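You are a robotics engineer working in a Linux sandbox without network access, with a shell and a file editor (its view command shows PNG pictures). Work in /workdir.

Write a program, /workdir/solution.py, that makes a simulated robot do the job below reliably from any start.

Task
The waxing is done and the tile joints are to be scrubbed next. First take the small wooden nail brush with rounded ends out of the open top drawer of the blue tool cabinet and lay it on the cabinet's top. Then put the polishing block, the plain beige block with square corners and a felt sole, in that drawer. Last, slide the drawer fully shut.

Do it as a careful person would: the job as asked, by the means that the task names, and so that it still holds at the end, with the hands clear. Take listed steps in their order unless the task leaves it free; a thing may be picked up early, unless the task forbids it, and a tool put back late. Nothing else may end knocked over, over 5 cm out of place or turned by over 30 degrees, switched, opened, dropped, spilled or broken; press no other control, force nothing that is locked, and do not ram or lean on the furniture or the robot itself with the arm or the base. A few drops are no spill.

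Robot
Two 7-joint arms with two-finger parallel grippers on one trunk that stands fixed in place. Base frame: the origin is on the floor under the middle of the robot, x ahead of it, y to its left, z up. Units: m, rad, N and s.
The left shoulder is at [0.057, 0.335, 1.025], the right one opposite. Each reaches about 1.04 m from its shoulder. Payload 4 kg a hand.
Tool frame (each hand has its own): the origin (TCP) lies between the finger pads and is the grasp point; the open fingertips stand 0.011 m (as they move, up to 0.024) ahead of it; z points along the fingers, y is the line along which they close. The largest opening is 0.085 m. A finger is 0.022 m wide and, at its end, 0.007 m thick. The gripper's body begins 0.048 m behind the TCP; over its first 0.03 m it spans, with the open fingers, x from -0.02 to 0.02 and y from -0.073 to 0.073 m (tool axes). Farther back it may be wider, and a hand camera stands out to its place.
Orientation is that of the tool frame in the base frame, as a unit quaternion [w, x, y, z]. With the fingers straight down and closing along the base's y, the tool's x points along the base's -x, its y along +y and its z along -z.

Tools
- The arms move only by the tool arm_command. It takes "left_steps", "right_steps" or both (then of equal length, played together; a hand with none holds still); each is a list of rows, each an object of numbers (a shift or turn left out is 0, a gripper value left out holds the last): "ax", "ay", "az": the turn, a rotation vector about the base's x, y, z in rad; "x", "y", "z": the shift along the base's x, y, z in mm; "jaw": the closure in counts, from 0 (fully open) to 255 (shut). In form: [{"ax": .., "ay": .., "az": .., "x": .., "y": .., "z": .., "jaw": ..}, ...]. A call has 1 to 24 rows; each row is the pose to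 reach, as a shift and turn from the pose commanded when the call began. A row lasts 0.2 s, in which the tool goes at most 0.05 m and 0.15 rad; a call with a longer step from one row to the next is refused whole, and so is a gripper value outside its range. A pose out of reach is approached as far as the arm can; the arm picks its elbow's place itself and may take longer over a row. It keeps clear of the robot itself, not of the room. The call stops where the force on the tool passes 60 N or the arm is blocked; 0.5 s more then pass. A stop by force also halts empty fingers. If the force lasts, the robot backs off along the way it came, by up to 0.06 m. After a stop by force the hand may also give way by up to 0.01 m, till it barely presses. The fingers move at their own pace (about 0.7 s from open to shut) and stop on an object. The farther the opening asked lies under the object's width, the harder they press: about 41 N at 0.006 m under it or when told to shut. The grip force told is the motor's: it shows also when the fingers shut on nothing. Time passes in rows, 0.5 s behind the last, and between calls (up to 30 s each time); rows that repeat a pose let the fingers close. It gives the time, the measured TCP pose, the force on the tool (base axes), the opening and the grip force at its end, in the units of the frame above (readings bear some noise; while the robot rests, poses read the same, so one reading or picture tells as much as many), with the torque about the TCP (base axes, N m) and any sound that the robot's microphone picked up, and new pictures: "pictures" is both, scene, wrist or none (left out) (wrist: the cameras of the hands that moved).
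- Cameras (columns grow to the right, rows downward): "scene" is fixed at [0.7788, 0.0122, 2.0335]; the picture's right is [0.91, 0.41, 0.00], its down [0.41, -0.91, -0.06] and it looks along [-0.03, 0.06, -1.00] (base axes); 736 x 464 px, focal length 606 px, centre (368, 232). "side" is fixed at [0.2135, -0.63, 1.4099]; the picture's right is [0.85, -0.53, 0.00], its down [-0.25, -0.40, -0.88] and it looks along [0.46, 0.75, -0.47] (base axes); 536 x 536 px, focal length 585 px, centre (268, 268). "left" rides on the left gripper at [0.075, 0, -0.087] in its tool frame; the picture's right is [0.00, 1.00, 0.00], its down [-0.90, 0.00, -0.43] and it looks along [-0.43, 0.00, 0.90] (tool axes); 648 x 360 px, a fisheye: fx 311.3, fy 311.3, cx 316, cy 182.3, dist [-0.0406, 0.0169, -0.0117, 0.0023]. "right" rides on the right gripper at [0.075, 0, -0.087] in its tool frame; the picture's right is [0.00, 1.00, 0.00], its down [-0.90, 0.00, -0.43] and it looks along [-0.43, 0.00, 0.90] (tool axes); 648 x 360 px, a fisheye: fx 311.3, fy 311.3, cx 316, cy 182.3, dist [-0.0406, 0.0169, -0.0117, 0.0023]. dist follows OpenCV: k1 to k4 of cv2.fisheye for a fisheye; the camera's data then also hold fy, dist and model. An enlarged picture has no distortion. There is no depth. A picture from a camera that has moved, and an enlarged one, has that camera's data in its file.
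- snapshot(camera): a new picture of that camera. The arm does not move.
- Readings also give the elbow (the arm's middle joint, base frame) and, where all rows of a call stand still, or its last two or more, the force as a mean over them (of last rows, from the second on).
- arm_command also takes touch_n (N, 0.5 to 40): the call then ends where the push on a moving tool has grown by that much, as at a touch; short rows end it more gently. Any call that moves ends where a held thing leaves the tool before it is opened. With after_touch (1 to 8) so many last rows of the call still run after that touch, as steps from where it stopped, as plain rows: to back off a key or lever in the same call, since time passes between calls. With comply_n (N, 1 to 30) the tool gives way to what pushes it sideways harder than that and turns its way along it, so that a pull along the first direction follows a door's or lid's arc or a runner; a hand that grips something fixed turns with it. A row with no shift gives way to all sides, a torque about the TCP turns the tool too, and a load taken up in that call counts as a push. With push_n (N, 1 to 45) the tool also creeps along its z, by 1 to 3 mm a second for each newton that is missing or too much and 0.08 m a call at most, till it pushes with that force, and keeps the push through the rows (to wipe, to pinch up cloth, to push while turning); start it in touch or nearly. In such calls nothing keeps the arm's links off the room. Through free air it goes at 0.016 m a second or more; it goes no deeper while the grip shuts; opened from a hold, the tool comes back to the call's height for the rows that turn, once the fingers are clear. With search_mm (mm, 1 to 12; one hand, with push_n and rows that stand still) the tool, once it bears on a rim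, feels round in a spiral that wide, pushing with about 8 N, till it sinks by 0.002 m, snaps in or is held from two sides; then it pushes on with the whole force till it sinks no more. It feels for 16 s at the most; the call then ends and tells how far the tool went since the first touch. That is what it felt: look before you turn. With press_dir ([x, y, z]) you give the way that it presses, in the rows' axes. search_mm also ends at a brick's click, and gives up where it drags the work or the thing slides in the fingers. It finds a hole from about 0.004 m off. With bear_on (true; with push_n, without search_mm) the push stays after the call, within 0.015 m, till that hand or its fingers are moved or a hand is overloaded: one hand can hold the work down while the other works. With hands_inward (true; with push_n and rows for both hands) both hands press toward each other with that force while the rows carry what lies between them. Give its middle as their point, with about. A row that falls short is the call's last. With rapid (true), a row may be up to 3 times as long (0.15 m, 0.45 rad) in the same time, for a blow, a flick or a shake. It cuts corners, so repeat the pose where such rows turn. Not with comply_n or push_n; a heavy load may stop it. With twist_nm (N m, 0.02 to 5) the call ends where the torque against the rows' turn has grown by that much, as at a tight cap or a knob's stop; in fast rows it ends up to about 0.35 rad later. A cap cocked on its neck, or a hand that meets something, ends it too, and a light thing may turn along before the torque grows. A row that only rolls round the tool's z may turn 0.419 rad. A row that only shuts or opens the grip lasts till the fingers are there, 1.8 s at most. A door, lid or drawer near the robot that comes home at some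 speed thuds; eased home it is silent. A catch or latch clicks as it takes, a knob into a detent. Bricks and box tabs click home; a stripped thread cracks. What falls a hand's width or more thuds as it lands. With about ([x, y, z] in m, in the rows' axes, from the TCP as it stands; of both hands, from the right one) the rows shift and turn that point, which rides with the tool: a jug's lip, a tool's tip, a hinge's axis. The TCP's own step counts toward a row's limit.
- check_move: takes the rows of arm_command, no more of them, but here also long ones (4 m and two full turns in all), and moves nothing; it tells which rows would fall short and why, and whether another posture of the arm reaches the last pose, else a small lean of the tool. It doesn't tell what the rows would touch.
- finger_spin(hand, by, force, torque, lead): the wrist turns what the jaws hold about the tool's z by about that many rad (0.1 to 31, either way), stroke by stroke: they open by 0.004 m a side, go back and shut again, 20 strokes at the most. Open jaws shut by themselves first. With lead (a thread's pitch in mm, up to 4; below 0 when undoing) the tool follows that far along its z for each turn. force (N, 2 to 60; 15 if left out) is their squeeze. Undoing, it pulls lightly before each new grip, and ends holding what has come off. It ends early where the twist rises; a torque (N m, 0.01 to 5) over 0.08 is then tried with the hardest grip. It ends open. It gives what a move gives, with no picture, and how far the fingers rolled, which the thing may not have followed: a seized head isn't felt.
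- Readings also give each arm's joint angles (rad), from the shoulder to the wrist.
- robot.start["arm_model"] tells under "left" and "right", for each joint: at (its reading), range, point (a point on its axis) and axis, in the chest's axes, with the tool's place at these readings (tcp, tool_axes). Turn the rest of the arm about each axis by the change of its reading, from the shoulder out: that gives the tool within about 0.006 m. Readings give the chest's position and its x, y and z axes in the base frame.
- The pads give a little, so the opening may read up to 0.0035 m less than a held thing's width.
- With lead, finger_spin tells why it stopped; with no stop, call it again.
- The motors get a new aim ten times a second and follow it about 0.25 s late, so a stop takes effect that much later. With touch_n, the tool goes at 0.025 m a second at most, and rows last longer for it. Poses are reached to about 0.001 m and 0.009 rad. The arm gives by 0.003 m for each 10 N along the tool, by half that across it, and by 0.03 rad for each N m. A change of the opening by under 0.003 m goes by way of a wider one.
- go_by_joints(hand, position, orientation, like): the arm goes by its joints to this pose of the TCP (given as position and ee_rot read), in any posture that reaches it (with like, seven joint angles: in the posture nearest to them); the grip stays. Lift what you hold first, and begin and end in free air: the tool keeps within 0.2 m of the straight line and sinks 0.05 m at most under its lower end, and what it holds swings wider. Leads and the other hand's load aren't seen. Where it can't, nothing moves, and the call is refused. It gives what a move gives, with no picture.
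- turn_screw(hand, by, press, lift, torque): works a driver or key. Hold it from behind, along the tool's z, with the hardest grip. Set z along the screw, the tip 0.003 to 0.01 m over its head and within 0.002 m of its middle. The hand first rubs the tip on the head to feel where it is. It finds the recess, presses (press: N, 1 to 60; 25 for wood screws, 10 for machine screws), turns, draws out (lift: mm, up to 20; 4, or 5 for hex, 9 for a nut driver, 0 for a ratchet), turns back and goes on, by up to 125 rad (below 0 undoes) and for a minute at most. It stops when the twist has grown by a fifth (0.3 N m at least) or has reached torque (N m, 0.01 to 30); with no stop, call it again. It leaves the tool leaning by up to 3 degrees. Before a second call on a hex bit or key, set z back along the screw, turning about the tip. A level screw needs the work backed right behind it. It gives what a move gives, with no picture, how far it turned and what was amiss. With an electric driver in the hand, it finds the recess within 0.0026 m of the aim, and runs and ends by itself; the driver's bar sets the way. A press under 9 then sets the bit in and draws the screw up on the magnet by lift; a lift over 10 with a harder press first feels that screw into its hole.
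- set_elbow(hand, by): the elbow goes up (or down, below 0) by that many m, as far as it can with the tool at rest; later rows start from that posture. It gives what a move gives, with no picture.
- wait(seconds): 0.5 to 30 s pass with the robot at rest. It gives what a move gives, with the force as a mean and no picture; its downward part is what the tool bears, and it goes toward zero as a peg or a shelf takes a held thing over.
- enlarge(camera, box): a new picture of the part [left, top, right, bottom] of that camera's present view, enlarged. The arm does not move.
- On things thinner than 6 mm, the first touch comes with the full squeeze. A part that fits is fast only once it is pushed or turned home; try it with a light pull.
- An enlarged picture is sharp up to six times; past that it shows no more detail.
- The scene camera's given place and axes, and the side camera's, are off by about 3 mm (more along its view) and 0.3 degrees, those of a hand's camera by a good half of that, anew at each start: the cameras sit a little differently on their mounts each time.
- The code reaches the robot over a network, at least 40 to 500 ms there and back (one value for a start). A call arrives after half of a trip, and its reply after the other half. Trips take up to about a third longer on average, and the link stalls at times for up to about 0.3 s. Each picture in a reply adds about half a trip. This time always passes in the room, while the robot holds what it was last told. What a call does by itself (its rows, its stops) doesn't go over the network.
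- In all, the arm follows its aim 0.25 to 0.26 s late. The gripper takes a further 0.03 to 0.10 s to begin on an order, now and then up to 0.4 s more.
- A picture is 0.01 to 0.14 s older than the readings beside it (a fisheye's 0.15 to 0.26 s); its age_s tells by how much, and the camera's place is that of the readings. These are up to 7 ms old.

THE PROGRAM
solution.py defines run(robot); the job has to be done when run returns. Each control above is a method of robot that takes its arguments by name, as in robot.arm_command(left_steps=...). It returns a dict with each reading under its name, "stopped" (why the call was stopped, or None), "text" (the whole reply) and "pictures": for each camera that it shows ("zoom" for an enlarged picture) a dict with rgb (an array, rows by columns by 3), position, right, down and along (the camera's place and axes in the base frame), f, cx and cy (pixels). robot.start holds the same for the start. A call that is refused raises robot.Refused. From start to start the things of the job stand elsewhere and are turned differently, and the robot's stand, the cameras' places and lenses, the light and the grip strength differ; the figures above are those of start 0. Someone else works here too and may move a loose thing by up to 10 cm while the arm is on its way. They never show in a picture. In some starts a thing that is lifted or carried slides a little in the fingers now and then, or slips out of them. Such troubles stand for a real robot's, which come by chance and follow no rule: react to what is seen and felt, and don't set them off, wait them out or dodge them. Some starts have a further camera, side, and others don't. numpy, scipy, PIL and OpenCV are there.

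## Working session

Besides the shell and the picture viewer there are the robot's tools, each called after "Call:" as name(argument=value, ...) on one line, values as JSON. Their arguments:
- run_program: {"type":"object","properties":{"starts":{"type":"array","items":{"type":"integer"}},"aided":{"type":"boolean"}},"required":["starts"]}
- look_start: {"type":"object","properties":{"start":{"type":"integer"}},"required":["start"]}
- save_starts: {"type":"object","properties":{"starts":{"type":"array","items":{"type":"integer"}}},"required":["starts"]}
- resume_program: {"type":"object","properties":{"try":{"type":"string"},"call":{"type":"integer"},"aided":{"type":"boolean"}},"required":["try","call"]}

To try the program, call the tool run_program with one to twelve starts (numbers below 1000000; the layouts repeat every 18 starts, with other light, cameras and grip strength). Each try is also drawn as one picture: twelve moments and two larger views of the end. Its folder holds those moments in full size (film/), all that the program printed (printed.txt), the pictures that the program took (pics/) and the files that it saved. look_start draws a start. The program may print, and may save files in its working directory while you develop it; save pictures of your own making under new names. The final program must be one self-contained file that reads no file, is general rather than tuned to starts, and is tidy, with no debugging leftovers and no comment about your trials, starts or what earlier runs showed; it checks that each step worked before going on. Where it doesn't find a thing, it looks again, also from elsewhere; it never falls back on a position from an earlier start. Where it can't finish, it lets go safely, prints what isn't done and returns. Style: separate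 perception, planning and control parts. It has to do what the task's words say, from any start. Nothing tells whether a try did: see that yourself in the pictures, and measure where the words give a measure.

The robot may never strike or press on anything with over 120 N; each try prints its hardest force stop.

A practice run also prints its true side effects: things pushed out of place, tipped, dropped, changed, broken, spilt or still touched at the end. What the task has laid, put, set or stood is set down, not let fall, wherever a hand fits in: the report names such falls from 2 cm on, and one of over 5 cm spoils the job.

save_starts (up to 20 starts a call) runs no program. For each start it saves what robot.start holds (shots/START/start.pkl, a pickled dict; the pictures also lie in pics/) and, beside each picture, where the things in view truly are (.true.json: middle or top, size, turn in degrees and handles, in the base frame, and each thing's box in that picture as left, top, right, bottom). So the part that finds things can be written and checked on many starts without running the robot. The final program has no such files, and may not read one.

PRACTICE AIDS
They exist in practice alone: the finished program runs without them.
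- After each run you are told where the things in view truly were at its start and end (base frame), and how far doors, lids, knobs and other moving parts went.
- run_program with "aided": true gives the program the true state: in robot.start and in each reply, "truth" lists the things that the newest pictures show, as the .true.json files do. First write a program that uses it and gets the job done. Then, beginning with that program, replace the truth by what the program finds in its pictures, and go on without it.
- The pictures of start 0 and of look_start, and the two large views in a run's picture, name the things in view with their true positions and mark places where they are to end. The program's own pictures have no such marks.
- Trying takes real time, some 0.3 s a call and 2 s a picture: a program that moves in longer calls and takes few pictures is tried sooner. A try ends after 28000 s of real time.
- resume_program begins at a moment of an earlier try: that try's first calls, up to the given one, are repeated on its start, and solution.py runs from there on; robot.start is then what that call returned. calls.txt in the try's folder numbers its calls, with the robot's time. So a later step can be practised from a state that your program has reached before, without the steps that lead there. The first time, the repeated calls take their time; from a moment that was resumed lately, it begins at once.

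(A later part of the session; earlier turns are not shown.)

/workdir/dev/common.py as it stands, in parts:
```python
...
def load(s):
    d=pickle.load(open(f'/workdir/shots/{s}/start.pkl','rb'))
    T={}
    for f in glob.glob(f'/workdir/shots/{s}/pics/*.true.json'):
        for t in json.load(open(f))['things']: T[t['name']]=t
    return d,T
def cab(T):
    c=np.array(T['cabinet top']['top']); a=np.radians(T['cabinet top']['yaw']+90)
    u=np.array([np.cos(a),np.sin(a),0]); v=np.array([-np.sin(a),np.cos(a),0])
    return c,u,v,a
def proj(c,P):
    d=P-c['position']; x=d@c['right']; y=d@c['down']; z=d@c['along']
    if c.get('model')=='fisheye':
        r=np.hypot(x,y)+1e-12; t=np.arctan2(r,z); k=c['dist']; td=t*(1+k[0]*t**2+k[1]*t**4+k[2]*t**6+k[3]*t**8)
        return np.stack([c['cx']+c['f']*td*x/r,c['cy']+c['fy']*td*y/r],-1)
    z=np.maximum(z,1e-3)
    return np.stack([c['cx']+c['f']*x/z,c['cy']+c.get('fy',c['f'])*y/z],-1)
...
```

View /workdir/dev/m0.png

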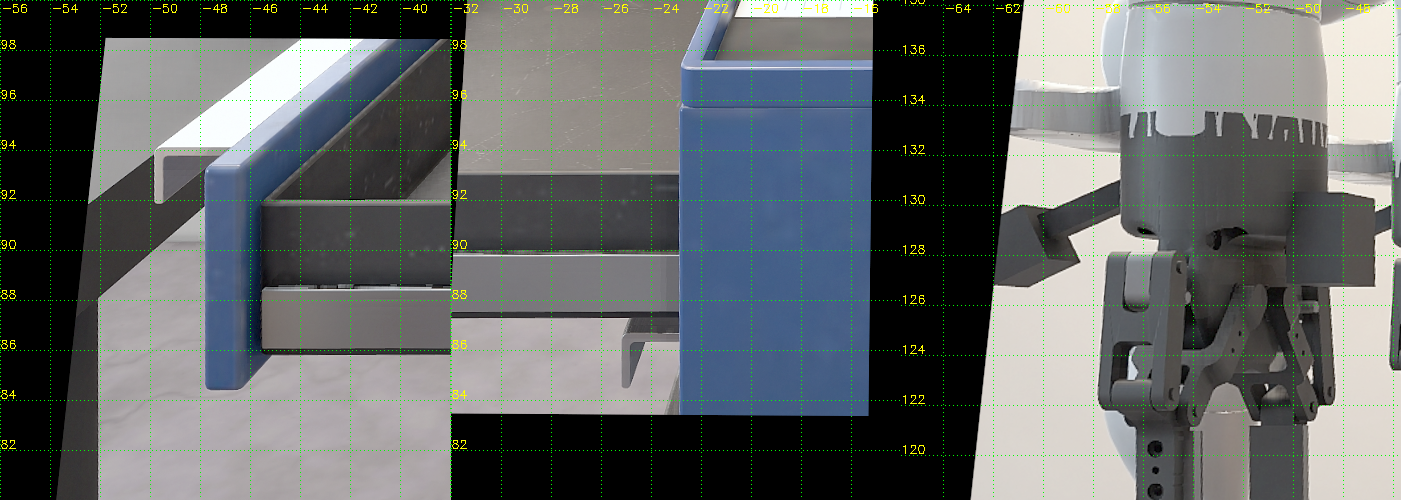

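View /workdir/dev/m1.png

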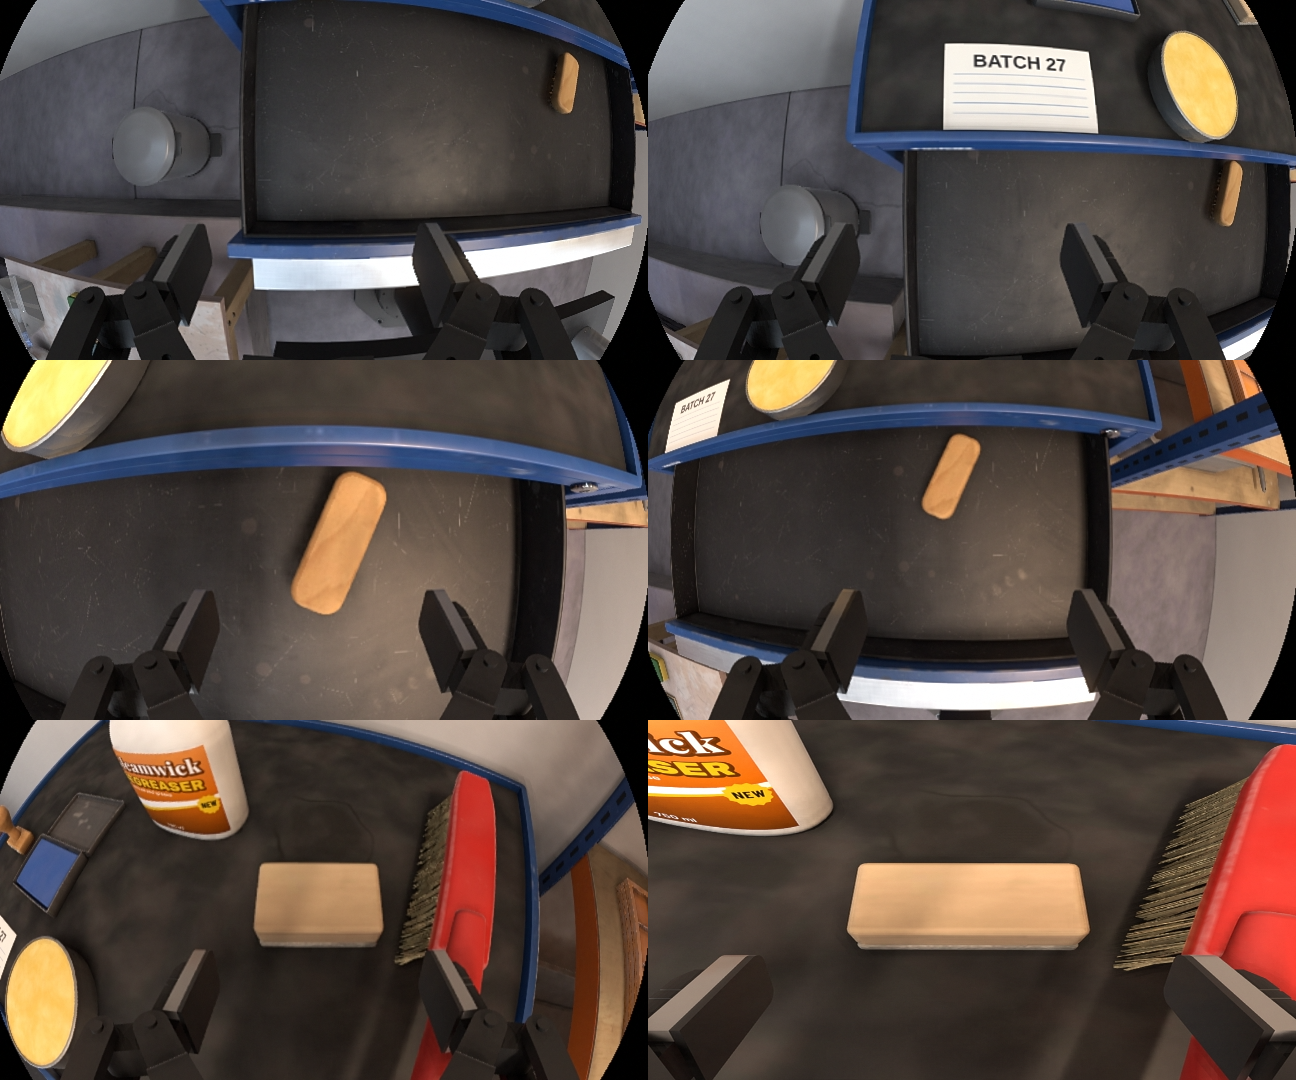

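```bash
cd /workdir
cat > dev/probe_base.py <<'E'
import numpy as np, pickle
from scipy.spatial.transform import Rotation as Rot
D=Rot.from_quat([1,0,0,0]); rad=np.radians
def ori(a,t=0,r=0): return Rot.from_euler('ZXY',[rad(a),rad(r),-rad(t)])*D
class P:
    def __init__(s,robot): s.r=robot; s.o=robot.start; s.shots={}
    def pose(s,h): return np.array(s.o[h+'_position']),Rot.from_quat(np.roll(s.o[h+'_ee_rot'],-1))
    def say(s,h,tag):
        o=s.o; print(tag,o['time_s'],o[h+'_position'],'F',o[h+'_force'],'open',o[h+'_opening'],o[h+'_grip_force'],'q',o[h+'_joint angles'],o['stopped'],{k:v for k,v in o.items() if not any(k.startswith(h_+'_') for h_ in('left','right')) and k not in('text','pictures','truth','stopped','time_s','chest position','chest axes') and 'allow' not in k})
    def go(s,h,p,r,like):
        s.o=s.r.go_by_joints(hand=h,position=[float(a) for a in p],orientation=[float(a) for a in np.roll(r.as_quat(),1)],like=like); s.say(h,'go')
    def move(s,h,p,r=None,jaw=None,step=0.03,tag='move',**kw):
        p0,r0=s.pose(h); r=r0 if r is None else r
        d=np.array(p)-p0; rv=(r*r0.inv()).as_rotvec()
        n=int(min(24,max(1,np.ceil(np.linalg.norm(d)/step),np.ceil(np.linalg.norm(rv)/0.1))))
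        rows=[dict(zip(('x','y','z','ax','ay','az'),map(float,[*(d*1000*k/n),*(rv*k/n)]))) for k in range(1,n+1)]
        if jaw is not None:
            for w in rows: w['jaw']=jaw
        s.o=s.r.arm_command(**{h+'_steps':rows},**kw); s.say(h,tag)
    def jaw(s,h,j):
        s.o=s.r.arm_command(**{h+'_steps':[{'jaw':j}]}); s.say(h,f'jaw{j}')
    def thing(s,cam,*names):
        o=s.r.snapshot(camera=cam); tr=o['truth']; tr=tr['things'] if isinstance(tr,dict) else tr
        T={t['name']:t for t in tr}
        for n in names: print('   TRUTH',{k:v for k,v in T.get(n,{}).items() if k in('name','centre','yaw','tilt','now','foot_top_z')})
        return T
E
cat dev/probe_base.py > solution.py; cat >> solution.py <<'E'
def run(robot):
    p=P(robot); h='right'; B='felt polishing block'
    p.move('left',[0.3,0.45,1.2])
    p.go(h,[0.68,0.0,1.1],ori(20,45),[0.4,0.4,0,1.4,0,0.8,-0.2])
    for mis,tilt in ((15,45),(-25,45),(33,50)):
        t=p.thing('scene',B,'nail brush') if False else p.thing(h,B)
        c=np.array(t[B]['centre']); ax=(t[B]['yaw']+90)%180-90
        r=ori(ax+mis,tilt); z=r.apply([0,0,1]); e=np.array([np.cos(rad(ax)),np.sin(rad(ax)),0])
        g=c-0.01*e; g[2]=0.988
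        p.move(h,g+[0,0,0.06]-0.02*z,r,jaw=0)
        p.move(h,g,r,step=0.01,touch_n=4,tag='down')
        p.jaw(h,255); p.thing(h,B)
        p.move(h,g+[0,0,0.03],r,step=0.01,tag='lift'); p.thing(h,B)
        p.move(h,g-[0,0,0.01],r,step=0.005,touch_n=3,tag='set'); p.thing(h,B)
        p.jaw(h,0); p.move(h,g+[0,0,0.06]-0.02*z,r)
    t=p.thing(h,B); c=np.array(t[B]['centre']); r=ori(20,45)
    p.move(h,[c[0]-0.01,c[1]-0.004,1.04],r,jaw=255)
    p.move(h,[c[0]-0.01,c[1]-0.004,1.0],r,step=0.005,touch_n=3,tag='press')
    p.move(h,p.pose(h)[0]+[-0.03,0.02,0],ori(0,45),step=0.004,tag='drag'); p.thing(h,B)
    p.move(h,p.pose(h)[0]+[-0.05,0,0.08],r)
    p.move(h,[0.48,0.05,1.05],ori(0,0)); p.move(h,[0.49,0.05,0.93],ori(0,0))
    p.move(h,[0.43,0.05,0.93],step=0.005,touch_n=2,tag='meet')
    for k in range(3): p.move(h,p.pose(h)[0]+[-0.02,0,0],step=0.005,tag='pull')
    p.thing('scene','top cabinet drawer','nail brush')
    p.move(h,p.pose(h)[0]+[0.015,0,0]); p.move(h,p.pose(h)[0]+[0,0,0.08]); p.move(h,[0.27,0.05,1.0],ori(0,25))
    p.move(h,[0.28,0.05,0.93],ori(0,25)); p.move(h,[0.36,0.05,0.93],step=0.005,touch_n=2,tag='meet'); p.thing('scene','top cabinet drawer')
    p.move(h,[0.45,0.05,0.93],step=0.01,tag='push'); p.move(h,[0.6,0.05,0.93],step=0.01,tag='push'); p.thing('scene','top cabinet drawer','nail brush')
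    for k in range(8):
        p.move(h,p.pose(h)[0]+[0.008,0,0],step=0.003,touch_n=15,tag='home')
        if p.o['stopped']: print(p.o['text']); break
    p.thing(h,'top cabinet drawer')
    p.move(h,p.pose(h)[0]+[-0.08,0,0.05]); p.thing(h,'top cabinet drawer')
E
```

```text
(no output)
```

Call:
run_program(starts=[4], aided=true)

```text
start 4: the program ran to its end; ended at 105 s after 66 calls; force stops 0; side effects: none; picture: runs/006_start4/film.png
truly, at the start (base frame, m): nail brush middle [0.548, 0.231, 0.869], turned 87.0 degrees; cabinet top top [0.918, 0.1, 0.96], turned -90.0 degrees; felt polishing block middle [0.803, 0.011, 0.976], turned 2.0 degrees; top cabinet drawer inside top [0.659, 0.1, 0.852], turned -90.0 degrees; top cabinet drawer middle [0.569, 0.1, 0.872], slid to 0.25 (shut 0.0, open 0.375); batch card middle [0.745, 0.3, 0.96], turned -90.0 degrees; paste wax tin middle [0.765, 0.12, 0.974], turned 0.0 degrees
truly, at the end (base frame, m): nail brush middle [0.798, 0.231, 0.869], turned 87.0 degrees; cabinet top top [0.918, 0.1, 0.96], turned -90.0 degrees; felt polishing block middle [0.814, 0.018, 0.976], turned 23.0 degrees; top cabinet drawer middle [0.819, 0.1, 0.872], slid to -0.0 (shut 0.0, open 0.375); paste wax tin middle [0.765, 0.12, 0.974], turned 0.0 degrees; batch card middle [0.745, 0.3, 0.96], turned -90.0 degrees; second cabinet drawer middle [0.819, 0.1, 0.779], slid to 0.0 (shut 0.0, open 0.375); ink pad middle [0.905, 0.23, 0.968], turned -90.0 degrees; third cabinet drawer middle [0.819, 0.1, 0.685], slid to 0.0 (shut 0.0, open 0.375); degreaser bottle middle [0.985, 0.081, 1.095], turned -90.0 degrees; hand brush middle [0.91, -0.15, 0.999], turned 0.0 degrees; rubber stamp middle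 [0.885, 0.35, 0.999], turned -90.0 degrees
truly, parts that move: top cabinet drawer slides from 0 (shut) to 375 (open) mm: 250 at the start, 0 to 309.1 on the way, -0 at the end; degreaser bottle trigger turns from 0 (shut) to 20 (open) degrees: -0 at the start, -0 to -0 on the way, -0 at the end; second cabinet drawer slides from 0 (shut) to 375 (open) mm: 0 at the start, 0 to 0 on the way, 0 at the end; third cabinet drawer slides from 0 (shut) to 375 (open) mm: 0 at the start, 0 to 0 on the way, 0 at the end; fourth cabinet drawer slides from 0 (shut) to 375 (open) mm: 0 at the start, 0 to 0 on the way, 0 at the end
], 'now': 0.0346}
   TRUTH {'name': 'nail brush', 'centre': [0.763, 0.231, 0.869], 'yaw': 87.0, 'tilt': 0, 'foot_top_z': [0.852, 0.886]}
home 96.4 [0.608, 0.0496, 0.9304] F [-4.8, -0.1, 0.3] open 0.0 17.5 q [0.757, 0.723, 0.042, 1.271, 0.344, 0.85, -0.92] None {}
home 97.7 [0.6152, 0.0496, 0.9301] F [-3.5, -0.5, 0.0] open 0.0 17.9 q [0.745, 0.735, 0.038, 1.246, 0.339, 0.86, -0.904] None {}
home 99.0 [0.6255, 0.0489, 0.9291] F [0.5, -0.2, 0.4] open 0.0 22.2 q [0.733, 0.752, 0.037, 1.216, 0.337, 0.867, -0.892] None {'heard': 'click'}
home 100.3 [0.6338, 0.0489, 0.9295] F [-1.2, 0.3, 0.0] open 0.0 22.2 q [0.723, 0.766, 0.033, 1.187, 0.332, 0.878, -0.874] None {}
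home 101.6 [0.6341, 0.0493, 0.93] F [-12.1, -4.5, 3.6] open 0.0 18.1 q [0.717, 0.775, 0.028, 1.164, 0.323, 0.902, -0.864] None {}
home 103.2 [0.6343, 0.0501, 0.9293] F [-2.3, -0.6, 1.4] open 0.0 17.8 q [0.719, 0.78, 0.03, 1.155, 0.321, 0.911, -0.862] stopped in row 3 (right hand): the force on the tool changed by as much as was asked; the commanded pose now lies on the row's line, as far along as the tool got {'stopped in row 3 (right hand)': "the force on the tool changed by as much as was asked; the commanded pose now lies on the row's line, as far along as the tool got"}
time_s: 103.2
left_position: [0.2995, 0.45, 1.1996]
left_ee_rot: [0.001, 0.0, 1.0, -0.001]
left_force: [-0.1, -0.5, -0.6]
left_wrist_torque: [-0.03, 0.01, 0.01]
left_opening: 0.0852
left_grip_force: 0.1
left_joint angles: [-1.756, 0.48, -2.059, 1.433, 0.447, 1.913, 2.946]
left_elbow: [0.0114, 0.5131, 1.4028]
right_position: [0.6343, 0.0501, 0.9293]
right_ee_rot: [0.004, 0.978, -0.001, 0.208]
right_force: [-2.3, -0.6, 1.4]
right_wrist_torque: [-0.03, 0.02, 0.01]
right_opening: 0.0
right_grip_force: 17.8
right_joint angles: [0.719, 0.78, 0.03, 1.155, 0.321, 0.911, -0.862]
right_elbow: [0.2867, -0.1414, 1.3261]
right joints allow a turn about the tool's z of: [2.967, -4.363]
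chest position: [-0.0002, 0.0, 1.0247]
chest axes: [[1.0, 0.0, 0.0001], [0.0, 1.0, 0.0], [-0.0001, 0.0, 1.0]]
stopped in row 3 (right hand): the force on the tool changed by as much as was asked; the commanded pose now lies on the row's line, as far along as the tool got
   TRUTH {'name': 'top cabinet drawer', 'centre': [0.819, 0.1, 0.872], 'now': -0.0}
move 105.0 [0.5567, 0.0489, 0.9797] F [0.3, -0.2, -0.3] open 0.0 22.6 q [0.831, 0.59, 0.052, 1.351, 0.351, 0.918, -0.969] None {}
   TRUTH {'name': 'top cabinet drawer', 'centre': [0.819, 0.1, 0.872], 'now': -0.0}
```

```bash
cd /workdir; sed -e "s/ q \[[^]]*\]//" -e "s/'name': //" -e "s/ None {}//" runs/006_start4/printed.txt | cut -c1-150 | head -58
```

```text
move 2.9 [0.299, 0.4506, 1.2001] F [0.6, 0.5, 0.4] open 0.0852 0.0
go 11.8 [0.6799, 0.0001, 1.1001] F [-0.4, -0.8, -0.3] open 0.0851 0.0
   TRUTH {'felt polishing block', 'centre': [0.803, 0.011, 0.976], 'yaw': 2.0, 'tilt': 0, 'foot_top_z': [0.96, 0.992]}
move 13.8 [0.7793, 0.0081, 1.0626] F [0.5, 0.2, -0.2] open 0.0851 0.1
down 17.6 [0.7922, 0.0097, 0.9884] F [0.1, -0.6, 0.2] open 0.0851 0.1
jaw255 19.4 [0.7926, 0.0093, 0.9889] F [0.3, -0.6, 1.5] open 0.0504 27.5
   TRUTH {'felt polishing block', 'centre': [0.803, 0.012, 0.976], 'yaw': 16.0, 'tilt': 0, 'foot_top_z': [0.96, 0.992]}
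lift 21.0 [0.7938, 0.0105, 1.0173] F [-0.1, 0.0, -1.0] open 0.0504 27.6
   TRUTH {'felt polishing block', 'centre': [0.804, 0.014, 1.004], 'yaw': 16.0, 'tilt': 0, 'foot_top_z': [0.988, 1.021]}
set 23.5 [0.7933, 0.0101, 0.989] F [0.0, 0.3, 0.8] open 0.0504 27.0 stopped in row 8 (right hand): the force on the tool changed by as much as was ask
   TRUTH {'felt polishing block', 'centre': [0.803, 0.013, 0.976], 'yaw': 16.0, 'tilt': 0, 'foot_top_z': [0.96, 0.992]}
jaw0 25.1 [0.7933, 0.0101, 0.989] F [-0.4, -0.1, -0.5] open 0.0851 0.0
move 26.6 [0.7792, 0.0071, 1.062] F [0.5, 0.9, 0.3] open 0.0851 0.1
   TRUTH {'felt polishing block', 'centre': [0.803, 0.013, 0.976], 'yaw': 16.0, 'tilt': 0, 'foot_top_z': [0.96, 0.992]}
move 28.6 [0.7789, 0.0113, 1.0631] F [0.1, -0.7, -0.2] open 0.0851 0.0
down 32.3 [0.7936, 0.0116, 0.9872] F [0.0, 0.0, -0.2] open 0.0851 0.1
jaw255 34.5 [0.7935, 0.0124, 0.9882] F [0.4, 0.0, 2.2] open 0.0498 27.3
   TRUTH {'felt polishing block', 'centre': [0.807, 0.01, 0.976], 'yaw': -9.0, 'tilt': 0, 'foot_top_z': [0.96, 0.992]}
lift 36.2 [0.7922, 0.0084, 1.017] F [0.5, -0.6, -2.5] open 0.0498 27.6
   TRUTH {'felt polishing block', 'centre': [0.806, 0.007, 1.005], 'yaw': -9.0, 'tilt': 1, 'foot_top_z': [0.989, 1.022]}
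set 38.7 [0.7945, 0.01, 0.9886] F [0.2, -0.1, 1.1] open 0.0498 27.5 stopped in row 8 (right hand): the force on the tool changed by as much as was ask
   TRUTH {'felt polishing block', 'centre': [0.808, 0.008, 0.976], 'yaw': -9.0, 'tilt': 1, 'foot_top_z': [0.96, 0.993]}
jaw0 40.4 [0.7945, 0.01, 0.9886] F [0.5, 0.1, -0.3] open 0.0852 0.1
move 41.8 [0.7784, 0.012, 1.0627] F [-0.5, 1.0, 0.2] open 0.0852 0.1
   TRUTH {'felt polishing block', 'centre': [0.808, 0.008, 0.976], 'yaw': -9.0, 'tilt': 0, 'foot_top_z': [0.96, 0.992]}
move 44.1 [0.7854, 0.005, 1.0608] F [0.4, 0.9, 0.8] open 0.0852 0.1
down 47.7 [0.7977, 0.0083, 0.9876] F [0.0, 0.6, -0.3] open 0.0852 0.0
jaw255 49.7 [0.7981, 0.0085, 0.9892] F [-0.2, -1.2, 3.4] open 0.05 27.3
   TRUTH {'felt polishing block', 'centre': [0.814, 0.016, 0.976], 'yaw': 23.0, 'tilt': 0, 'foot_top_z': [0.96, 0.992]}
lift 51.3 [0.798, 0.009, 1.0164] F [0.6, 0.5, 0.2] open 0.05 27.6
   TRUTH {'felt polishing block', 'centre': [0.814, 0.016, 1.003], 'yaw': 23.0, 'tilt': 1, 'foot_top_z': [0.986, 1.019]}
set 54.0 [0.7981, 0.01, 0.9896] F [-0.3, -0.1, 0.9] open 0.05 27.9 stopped in row 8 (right hand): the force on the tool changed by as much as was aske
   TRUTH {'felt polishing block', 'centre': [0.814, 0.018, 0.976], 'yaw': 23.0, 'tilt': 1, 'foot_top_z': [0.96, 0.993]}
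jaw0 55.6 [0.7982, 0.0103, 0.9895] F [1.6, -0.5, -1.4] open 0.0852 0.1
move 56.9 [0.7832, 0.0015, 1.061] F [1.0, 1.5, 0.1] open 0.0852 0.0
   TRUTH {'felt polishing block', 'centre': [0.814, 0.018, 0.976], 'yaw': 23.0, 'tilt': 0, 'foot_top_z': [0.96, 0.992]}
move 58.8 [0.8034, 0.0153, 1.0405] F [-0.3, 0.4, -0.5] open 0.0 22.9
press 61.0 [0.8038, 0.0143, 1.0166] F [0.3, 0.1, 1.3] open 0.0 18.3 stopped in row 8 (right hand): the force on the tool changed by as much as was ask
drag 64.5 [0.7759, 0.0348, 1.0164] F [-1.8, 0.6, 1.9] open 0.0 22.8
   TRUTH {'felt polishing block', 'centre': [0.814, 0.018, 0.976], 'yaw': 23.0, 'tilt': 0, 'foot_top_z': [0.96, 0.992]}
move 66.3 [0.7256, 0.0347, 1.095] F [0.3, 1.4, -1.0] open 0.0 22.9
move 68.8 [0.4806, 0.0499, 1.0507] F [-0.8, 0.4, -0.4] open 0.0 22.9
move 70.5 [0.4895, 0.0508, 0.9309] F [0.7, -0.1, 0.4] open 0.0 23.0
meet 72.4 [0.4688, 0.05, 0.9304] F [0.9, -0.7, -0.1] open 0.0 22.5 stopped in row 6 (right hand): the force on the tool changed by as much as was aske
pull 74.2 [0.4511, 0.0494, 0.9299] F [3.9, 1.1, -0.1] open 0.0 18.0
pull 75.9 [0.4298, 0.0492, 0.9299] F [4.6, 0.8, 0.2] open 0.0 18.1
pull 77.6 [0.41, 0.0493, 0.9297] F [2.5, 0.3, -0.3] open 0.0 18.1
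   TRUTH {'top cabinet drawer', 'centre': [0.51, 0.1, 0.872], 'now': 0.309}
   TRUTH {'nail brush', 'centre': [0.489, 0.231, 0.869], 'yaw': 88.0, 'tilt': 0, 'foot_top_z': [0.852, 0.886]}
move 79.5 [0.4226, 0.0503, 0.9315] F [0.5, -0.2, 0.2] open 0.0 22.6
move 81.0 [0.4237, 0.0507, 1.0096] F [-1.3, 0.5, 0.5] open 0.0 22.3
move 82.9 [0.2689, 0.0506, 1.0009] F [0.8, 0.4, -0.1] open 0.0 22.7
move 84.2 [0.2795, 0.0495, 0.9285] F [0.7, -0.8, 0.9] open 0.0 22.5
meet 87.2 [0.325, 0.0491, 0.9311] F [0.6, 0.1, -0.4] open 0.0 22.8 stopped in row 11 (right hand): the force on the tool changed by as much as was ask
   TRUTH {'top cabinet drawer', 'centre': [0.513, 0.1, 0.872], 'now': 0.3064}
push 90.8 [0.4485, 0.0505, 0.9298] F [-4.6, -0.3, 1.0] open 0.0 17.6
push 94.8 [0.5995, 0.0498, 0.9301] F [-3.1, 1.0, 0.6] open 0.0 18.4
   TRUTH {'top cabinet drawer', 'centre': [0.785, 0.1, 0.872], 'now': 0.0346}
```

```bash
cd /workdir
cat > dev/colours.py <<'E'
import sys; sys.path.insert(0,'/workdir/dev')
from common import *
np.set_printoptions(precision=2,suppress=True,linewidth=200)
rows={}
def samp(cam,P):
    uv=proj(cam,P); H,W=cam['rgb'].shape[:2]
    ok=(uv[:,0]>0)&(uv[:,0]<W-1)&(uv[:,1]>0)&(uv[:,1]<H-1)
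    if ok.sum()<len(P)*0.5: return None
    i=np.round(uv[ok]).astype(int); return cam['rgb'][i[:,1],i[:,0]].astype(float)
for s in range(36):
    d,T=load(s); c,u,v,a=cab(T)
    for cn in('scene',):
        cam=d['pictures'][cn]
        def patch(p,z,r=0.006):
            g=np.array([(x,y,0) for x in(-r,0,r) for y in(-r,0,r)])+p; g[:,2]=z; return g
        L=lambda U,V,z:np.array([c+x*u+y*v+[0,0,z-0.96] for x in U for y in V])
        S={'mat':L(np.arange(-.2,.2,.02),np.arange(-.3,.3,.02),.96),'floor':L(np.arange(-.43,-.28,.02),np.arange(-.26,.26,.02),.852),
           'brush':patch(np.array(T['nail brush']['centre']),.886),'block':patch(np.array(T['felt polishing block']['centre']),.992),'handle':L([-.495],np.arange(-.25,.25,.02),.93)}
        m=np.median(samp(cam,S['mat']),0); out={}
        for k,P in S.items():
            x=samp(cam,P)
            if x is not None: out[k]=np.median(x,0)
        x=samp(cam,L(np.arange(-.24,-.21,.002),np.arange(-.3,.3,.02),.972)); x=x[np.argsort(x[:,0]-x[:,2])[:len(x)//5]]; out['rim']=np.median(x,0)
        if s%3==0: print(s,{k:[int(a) for a in x] for k,x in out.items()})
        for k,x in out.items():
            l=np.log(x+8); rows.setdefault(k,[]).append([l[0]-l[1],l[1]-l[2],l[1],l[1]-np.log(m[1]+8)])
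for k,r in rows.items(): r=np.array(r); print(k,'rg',np.percentile(r[:,0],[0,50,100]),'gb',np.percentile(r[:,1],[0,50,100]),'rel',np.percentile(r[:,3],[0,50,100]))
E
python3 dev/colours.py
```

```text
0 {'mat': [46, 41, 38], 'floor': [62, 59, 59], 'brush': [171, 125, 84], 'block': [170, 135, 99], 'handle': [218, 212, 209], 'rim': [81, 91, 119]}
3 {'mat': [72, 63, 59], 'floor': [93, 86, 84], 'brush': [233, 170, 116], 'block': [238, 189, 144], 'handle': [255, 255, 255], 'rim': [113, 128, 164]}
6 {'mat': [52, 48, 45], 'floor': [62, 60, 61], 'brush': [191, 144, 99], 'block': [199, 159, 121], 'handle': [234, 240, 249], 'rim': [75, 91, 129]}
9 {'mat': [52, 48, 46], 'floor': [66, 63, 65], 'brush': [181, 137, 93], 'block': [185, 152, 120], 'handle': [208, 217, 228], 'rim': [80, 95, 122]}
12 {'mat': [62, 55, 50], 'floor': [76, 69, 68], 'brush': [217, 159, 105], 'block': [219, 169, 127], 'handle': [255, 254, 255], 'rim': [91, 106, 143]}
15 {'mat': [42, 38, 35], 'floor': [56, 51, 50], 'brush': [166, 120, 80], 'block': [169, 133, 101], 'handle': [229, 222, 226], 'rim': [60, 73, 106]}
18 {'mat': [53, 49, 48], 'floor': [64, 62, 63], 'brush': [181, 139, 97], 'block': [189, 155, 122], 'handle': [210, 211, 219], 'rim': [79, 93, 129]}
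21 {'mat': [47, 42, 39], 'floor': [71, 64, 61], 'brush': [162, 120, 82], 'block': [176, 141, 108], 'handle': [251, 248, 242], 'rim': [69, 80, 110]}
24 {'mat': [52, 47, 46], 'floor': [70, 66, 66], 'brush': [177, 134, 95], 'block': [185, 149, 115], 'handle': [226, 221, 226], 'rim': [85, 97, 127]}
27 {'mat': [42, 39, 37], 'floor': [48, 47, 48], 'brush': [159, 119, 80], 'block': [163, 135, 104], 'handle': [193, 199, 207], 'rim': [62, 77, 107]}
30 {'mat': [71, 60, 55], 'floor': [91, 80, 76], 'brush': [237, 169, 116], 'block': [244, 184, 138], 'handle': [255, 254, 251], 'rim': [106, 117, 154]}
33 {'mat': [42, 37, 34], 'floor': [59, 51, 48], 'brush': [169, 124, 81], 'block': [157, 121, 88], 'handle': [217, 201, 185], 'rim': [60, 71, 97]}
mat rg [0.03 0.11 0.24] gb [0.   0.06 0.2 ] rel [0. 0. 0.]
floor rg [0.01 0.08 0.23] gb [-0.03  0.02  0.15] rel [0.16 0.27 0.41]
brush rg [0.2  0.29 0.41] gb [0.29 0.37 0.49] rel [0.78 1.   1.08]
block rg [0.14 0.23 0.33] gb [0.19 0.27 0.37] rel [1.02 1.06 1.13]
handle rg [-0.04  0.    0.15] gb [-0.05  0.    0.13] rel [1.31 1.49 1.71]
rim rg [-0.21 -0.14 -0.02] gb [-0.41 -0.27 -0.19] rel [0.49 0.59 0.7 ]
```

Call:
save_starts(starts=[100,101,102,103,104,105,106,107,108,109,110,111,112,113,114,115,116,117])

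```text
shots/100: start.pkl, pics/000_scene.true.json, pics/000_right.true.json, pics/000_left.true.json, pics/000_side.true.json
shots/101: start.pkl, pics/000_scene.true.json, pics/000_right.true.json, pics/000_left.true.json, pics/000_side.true.json
shots/102: start.pkl, pics/000_scene.true.json, pics/000_right.true.json, pics/000_left.true.json, pics/000_side.true.json
shots/103: start.pkl, pics/000_scene.true.json, pics/000_right.true.json, pics/000_left.true.json, pics/000_side.true.json
shots/104: start.pkl, pics/000_scene.true.json, pics/000_right.true.json, pics/000_left.true.json, pics/000_side.true.json
shots/105: start.pkl, pics/000_scene.true.json, pics/000_right.true.json, pics/000_left.true.json, pics/000_side.true.json
shots/106: start.pkl, pics/000_scene.true.json, pics/000_right.true.json, pics/000_left.true.json, pics/000_side.true.json
shots/107: start.pkl, pics/000_scene.true.json, pics/000_right.true.json, pics/000_left.true.json, pics/000_side.true.json
shots/108: start.pkl, pics/000_scene.true.json, pics/000_right.true.json, pics/000_left.true.json, pics/000_side.true.json
shots/109: start.pkl, pics/000_scene.true.json, pics/000_right.true.json, pics/000_left.true.json, pics/000_side.true.json
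shots/110: start.pkl, pics/000_scene.true.json, pics/000_right.true.json, pics/000_left.true.json, pics/000_side.true.json
shots/111: start.pkl, pics/000_scene.true.json, pics/000_right.true.json, pics/000_left.true.json, pics/000_side.true.json
shots/112: start.pkl, pics/000_scene.true.json, pics/000_right.true.json, pics/000_left.true.json, pics/000_side.true.json
shots/113: start.pkl, pics/000_scene.true.json, pics/000_right.true.json, pics/000_left.true.json, pics/000_side.true.json
shots/114: start.pkl, pics/000_scene.true.json, pics/000_right.true.json, pics/000_left.true.json, pics/000_side.true.json
shots/115: start.pkl, pics/000_scene.true.json, pics/000_right.true.json, pics/000_left.true.json, pics/000_side.true.json
shots/116: start.pkl, pics/000_scene.true.json, pics/000_right.true.json, pics/000_left.true.json, pics/000_side.true.json
shots/117: start.pkl, pics/000_scene.true.json, pics/000_right.true.json, pics/000_left.true.json, pics/000_side.true.json
```

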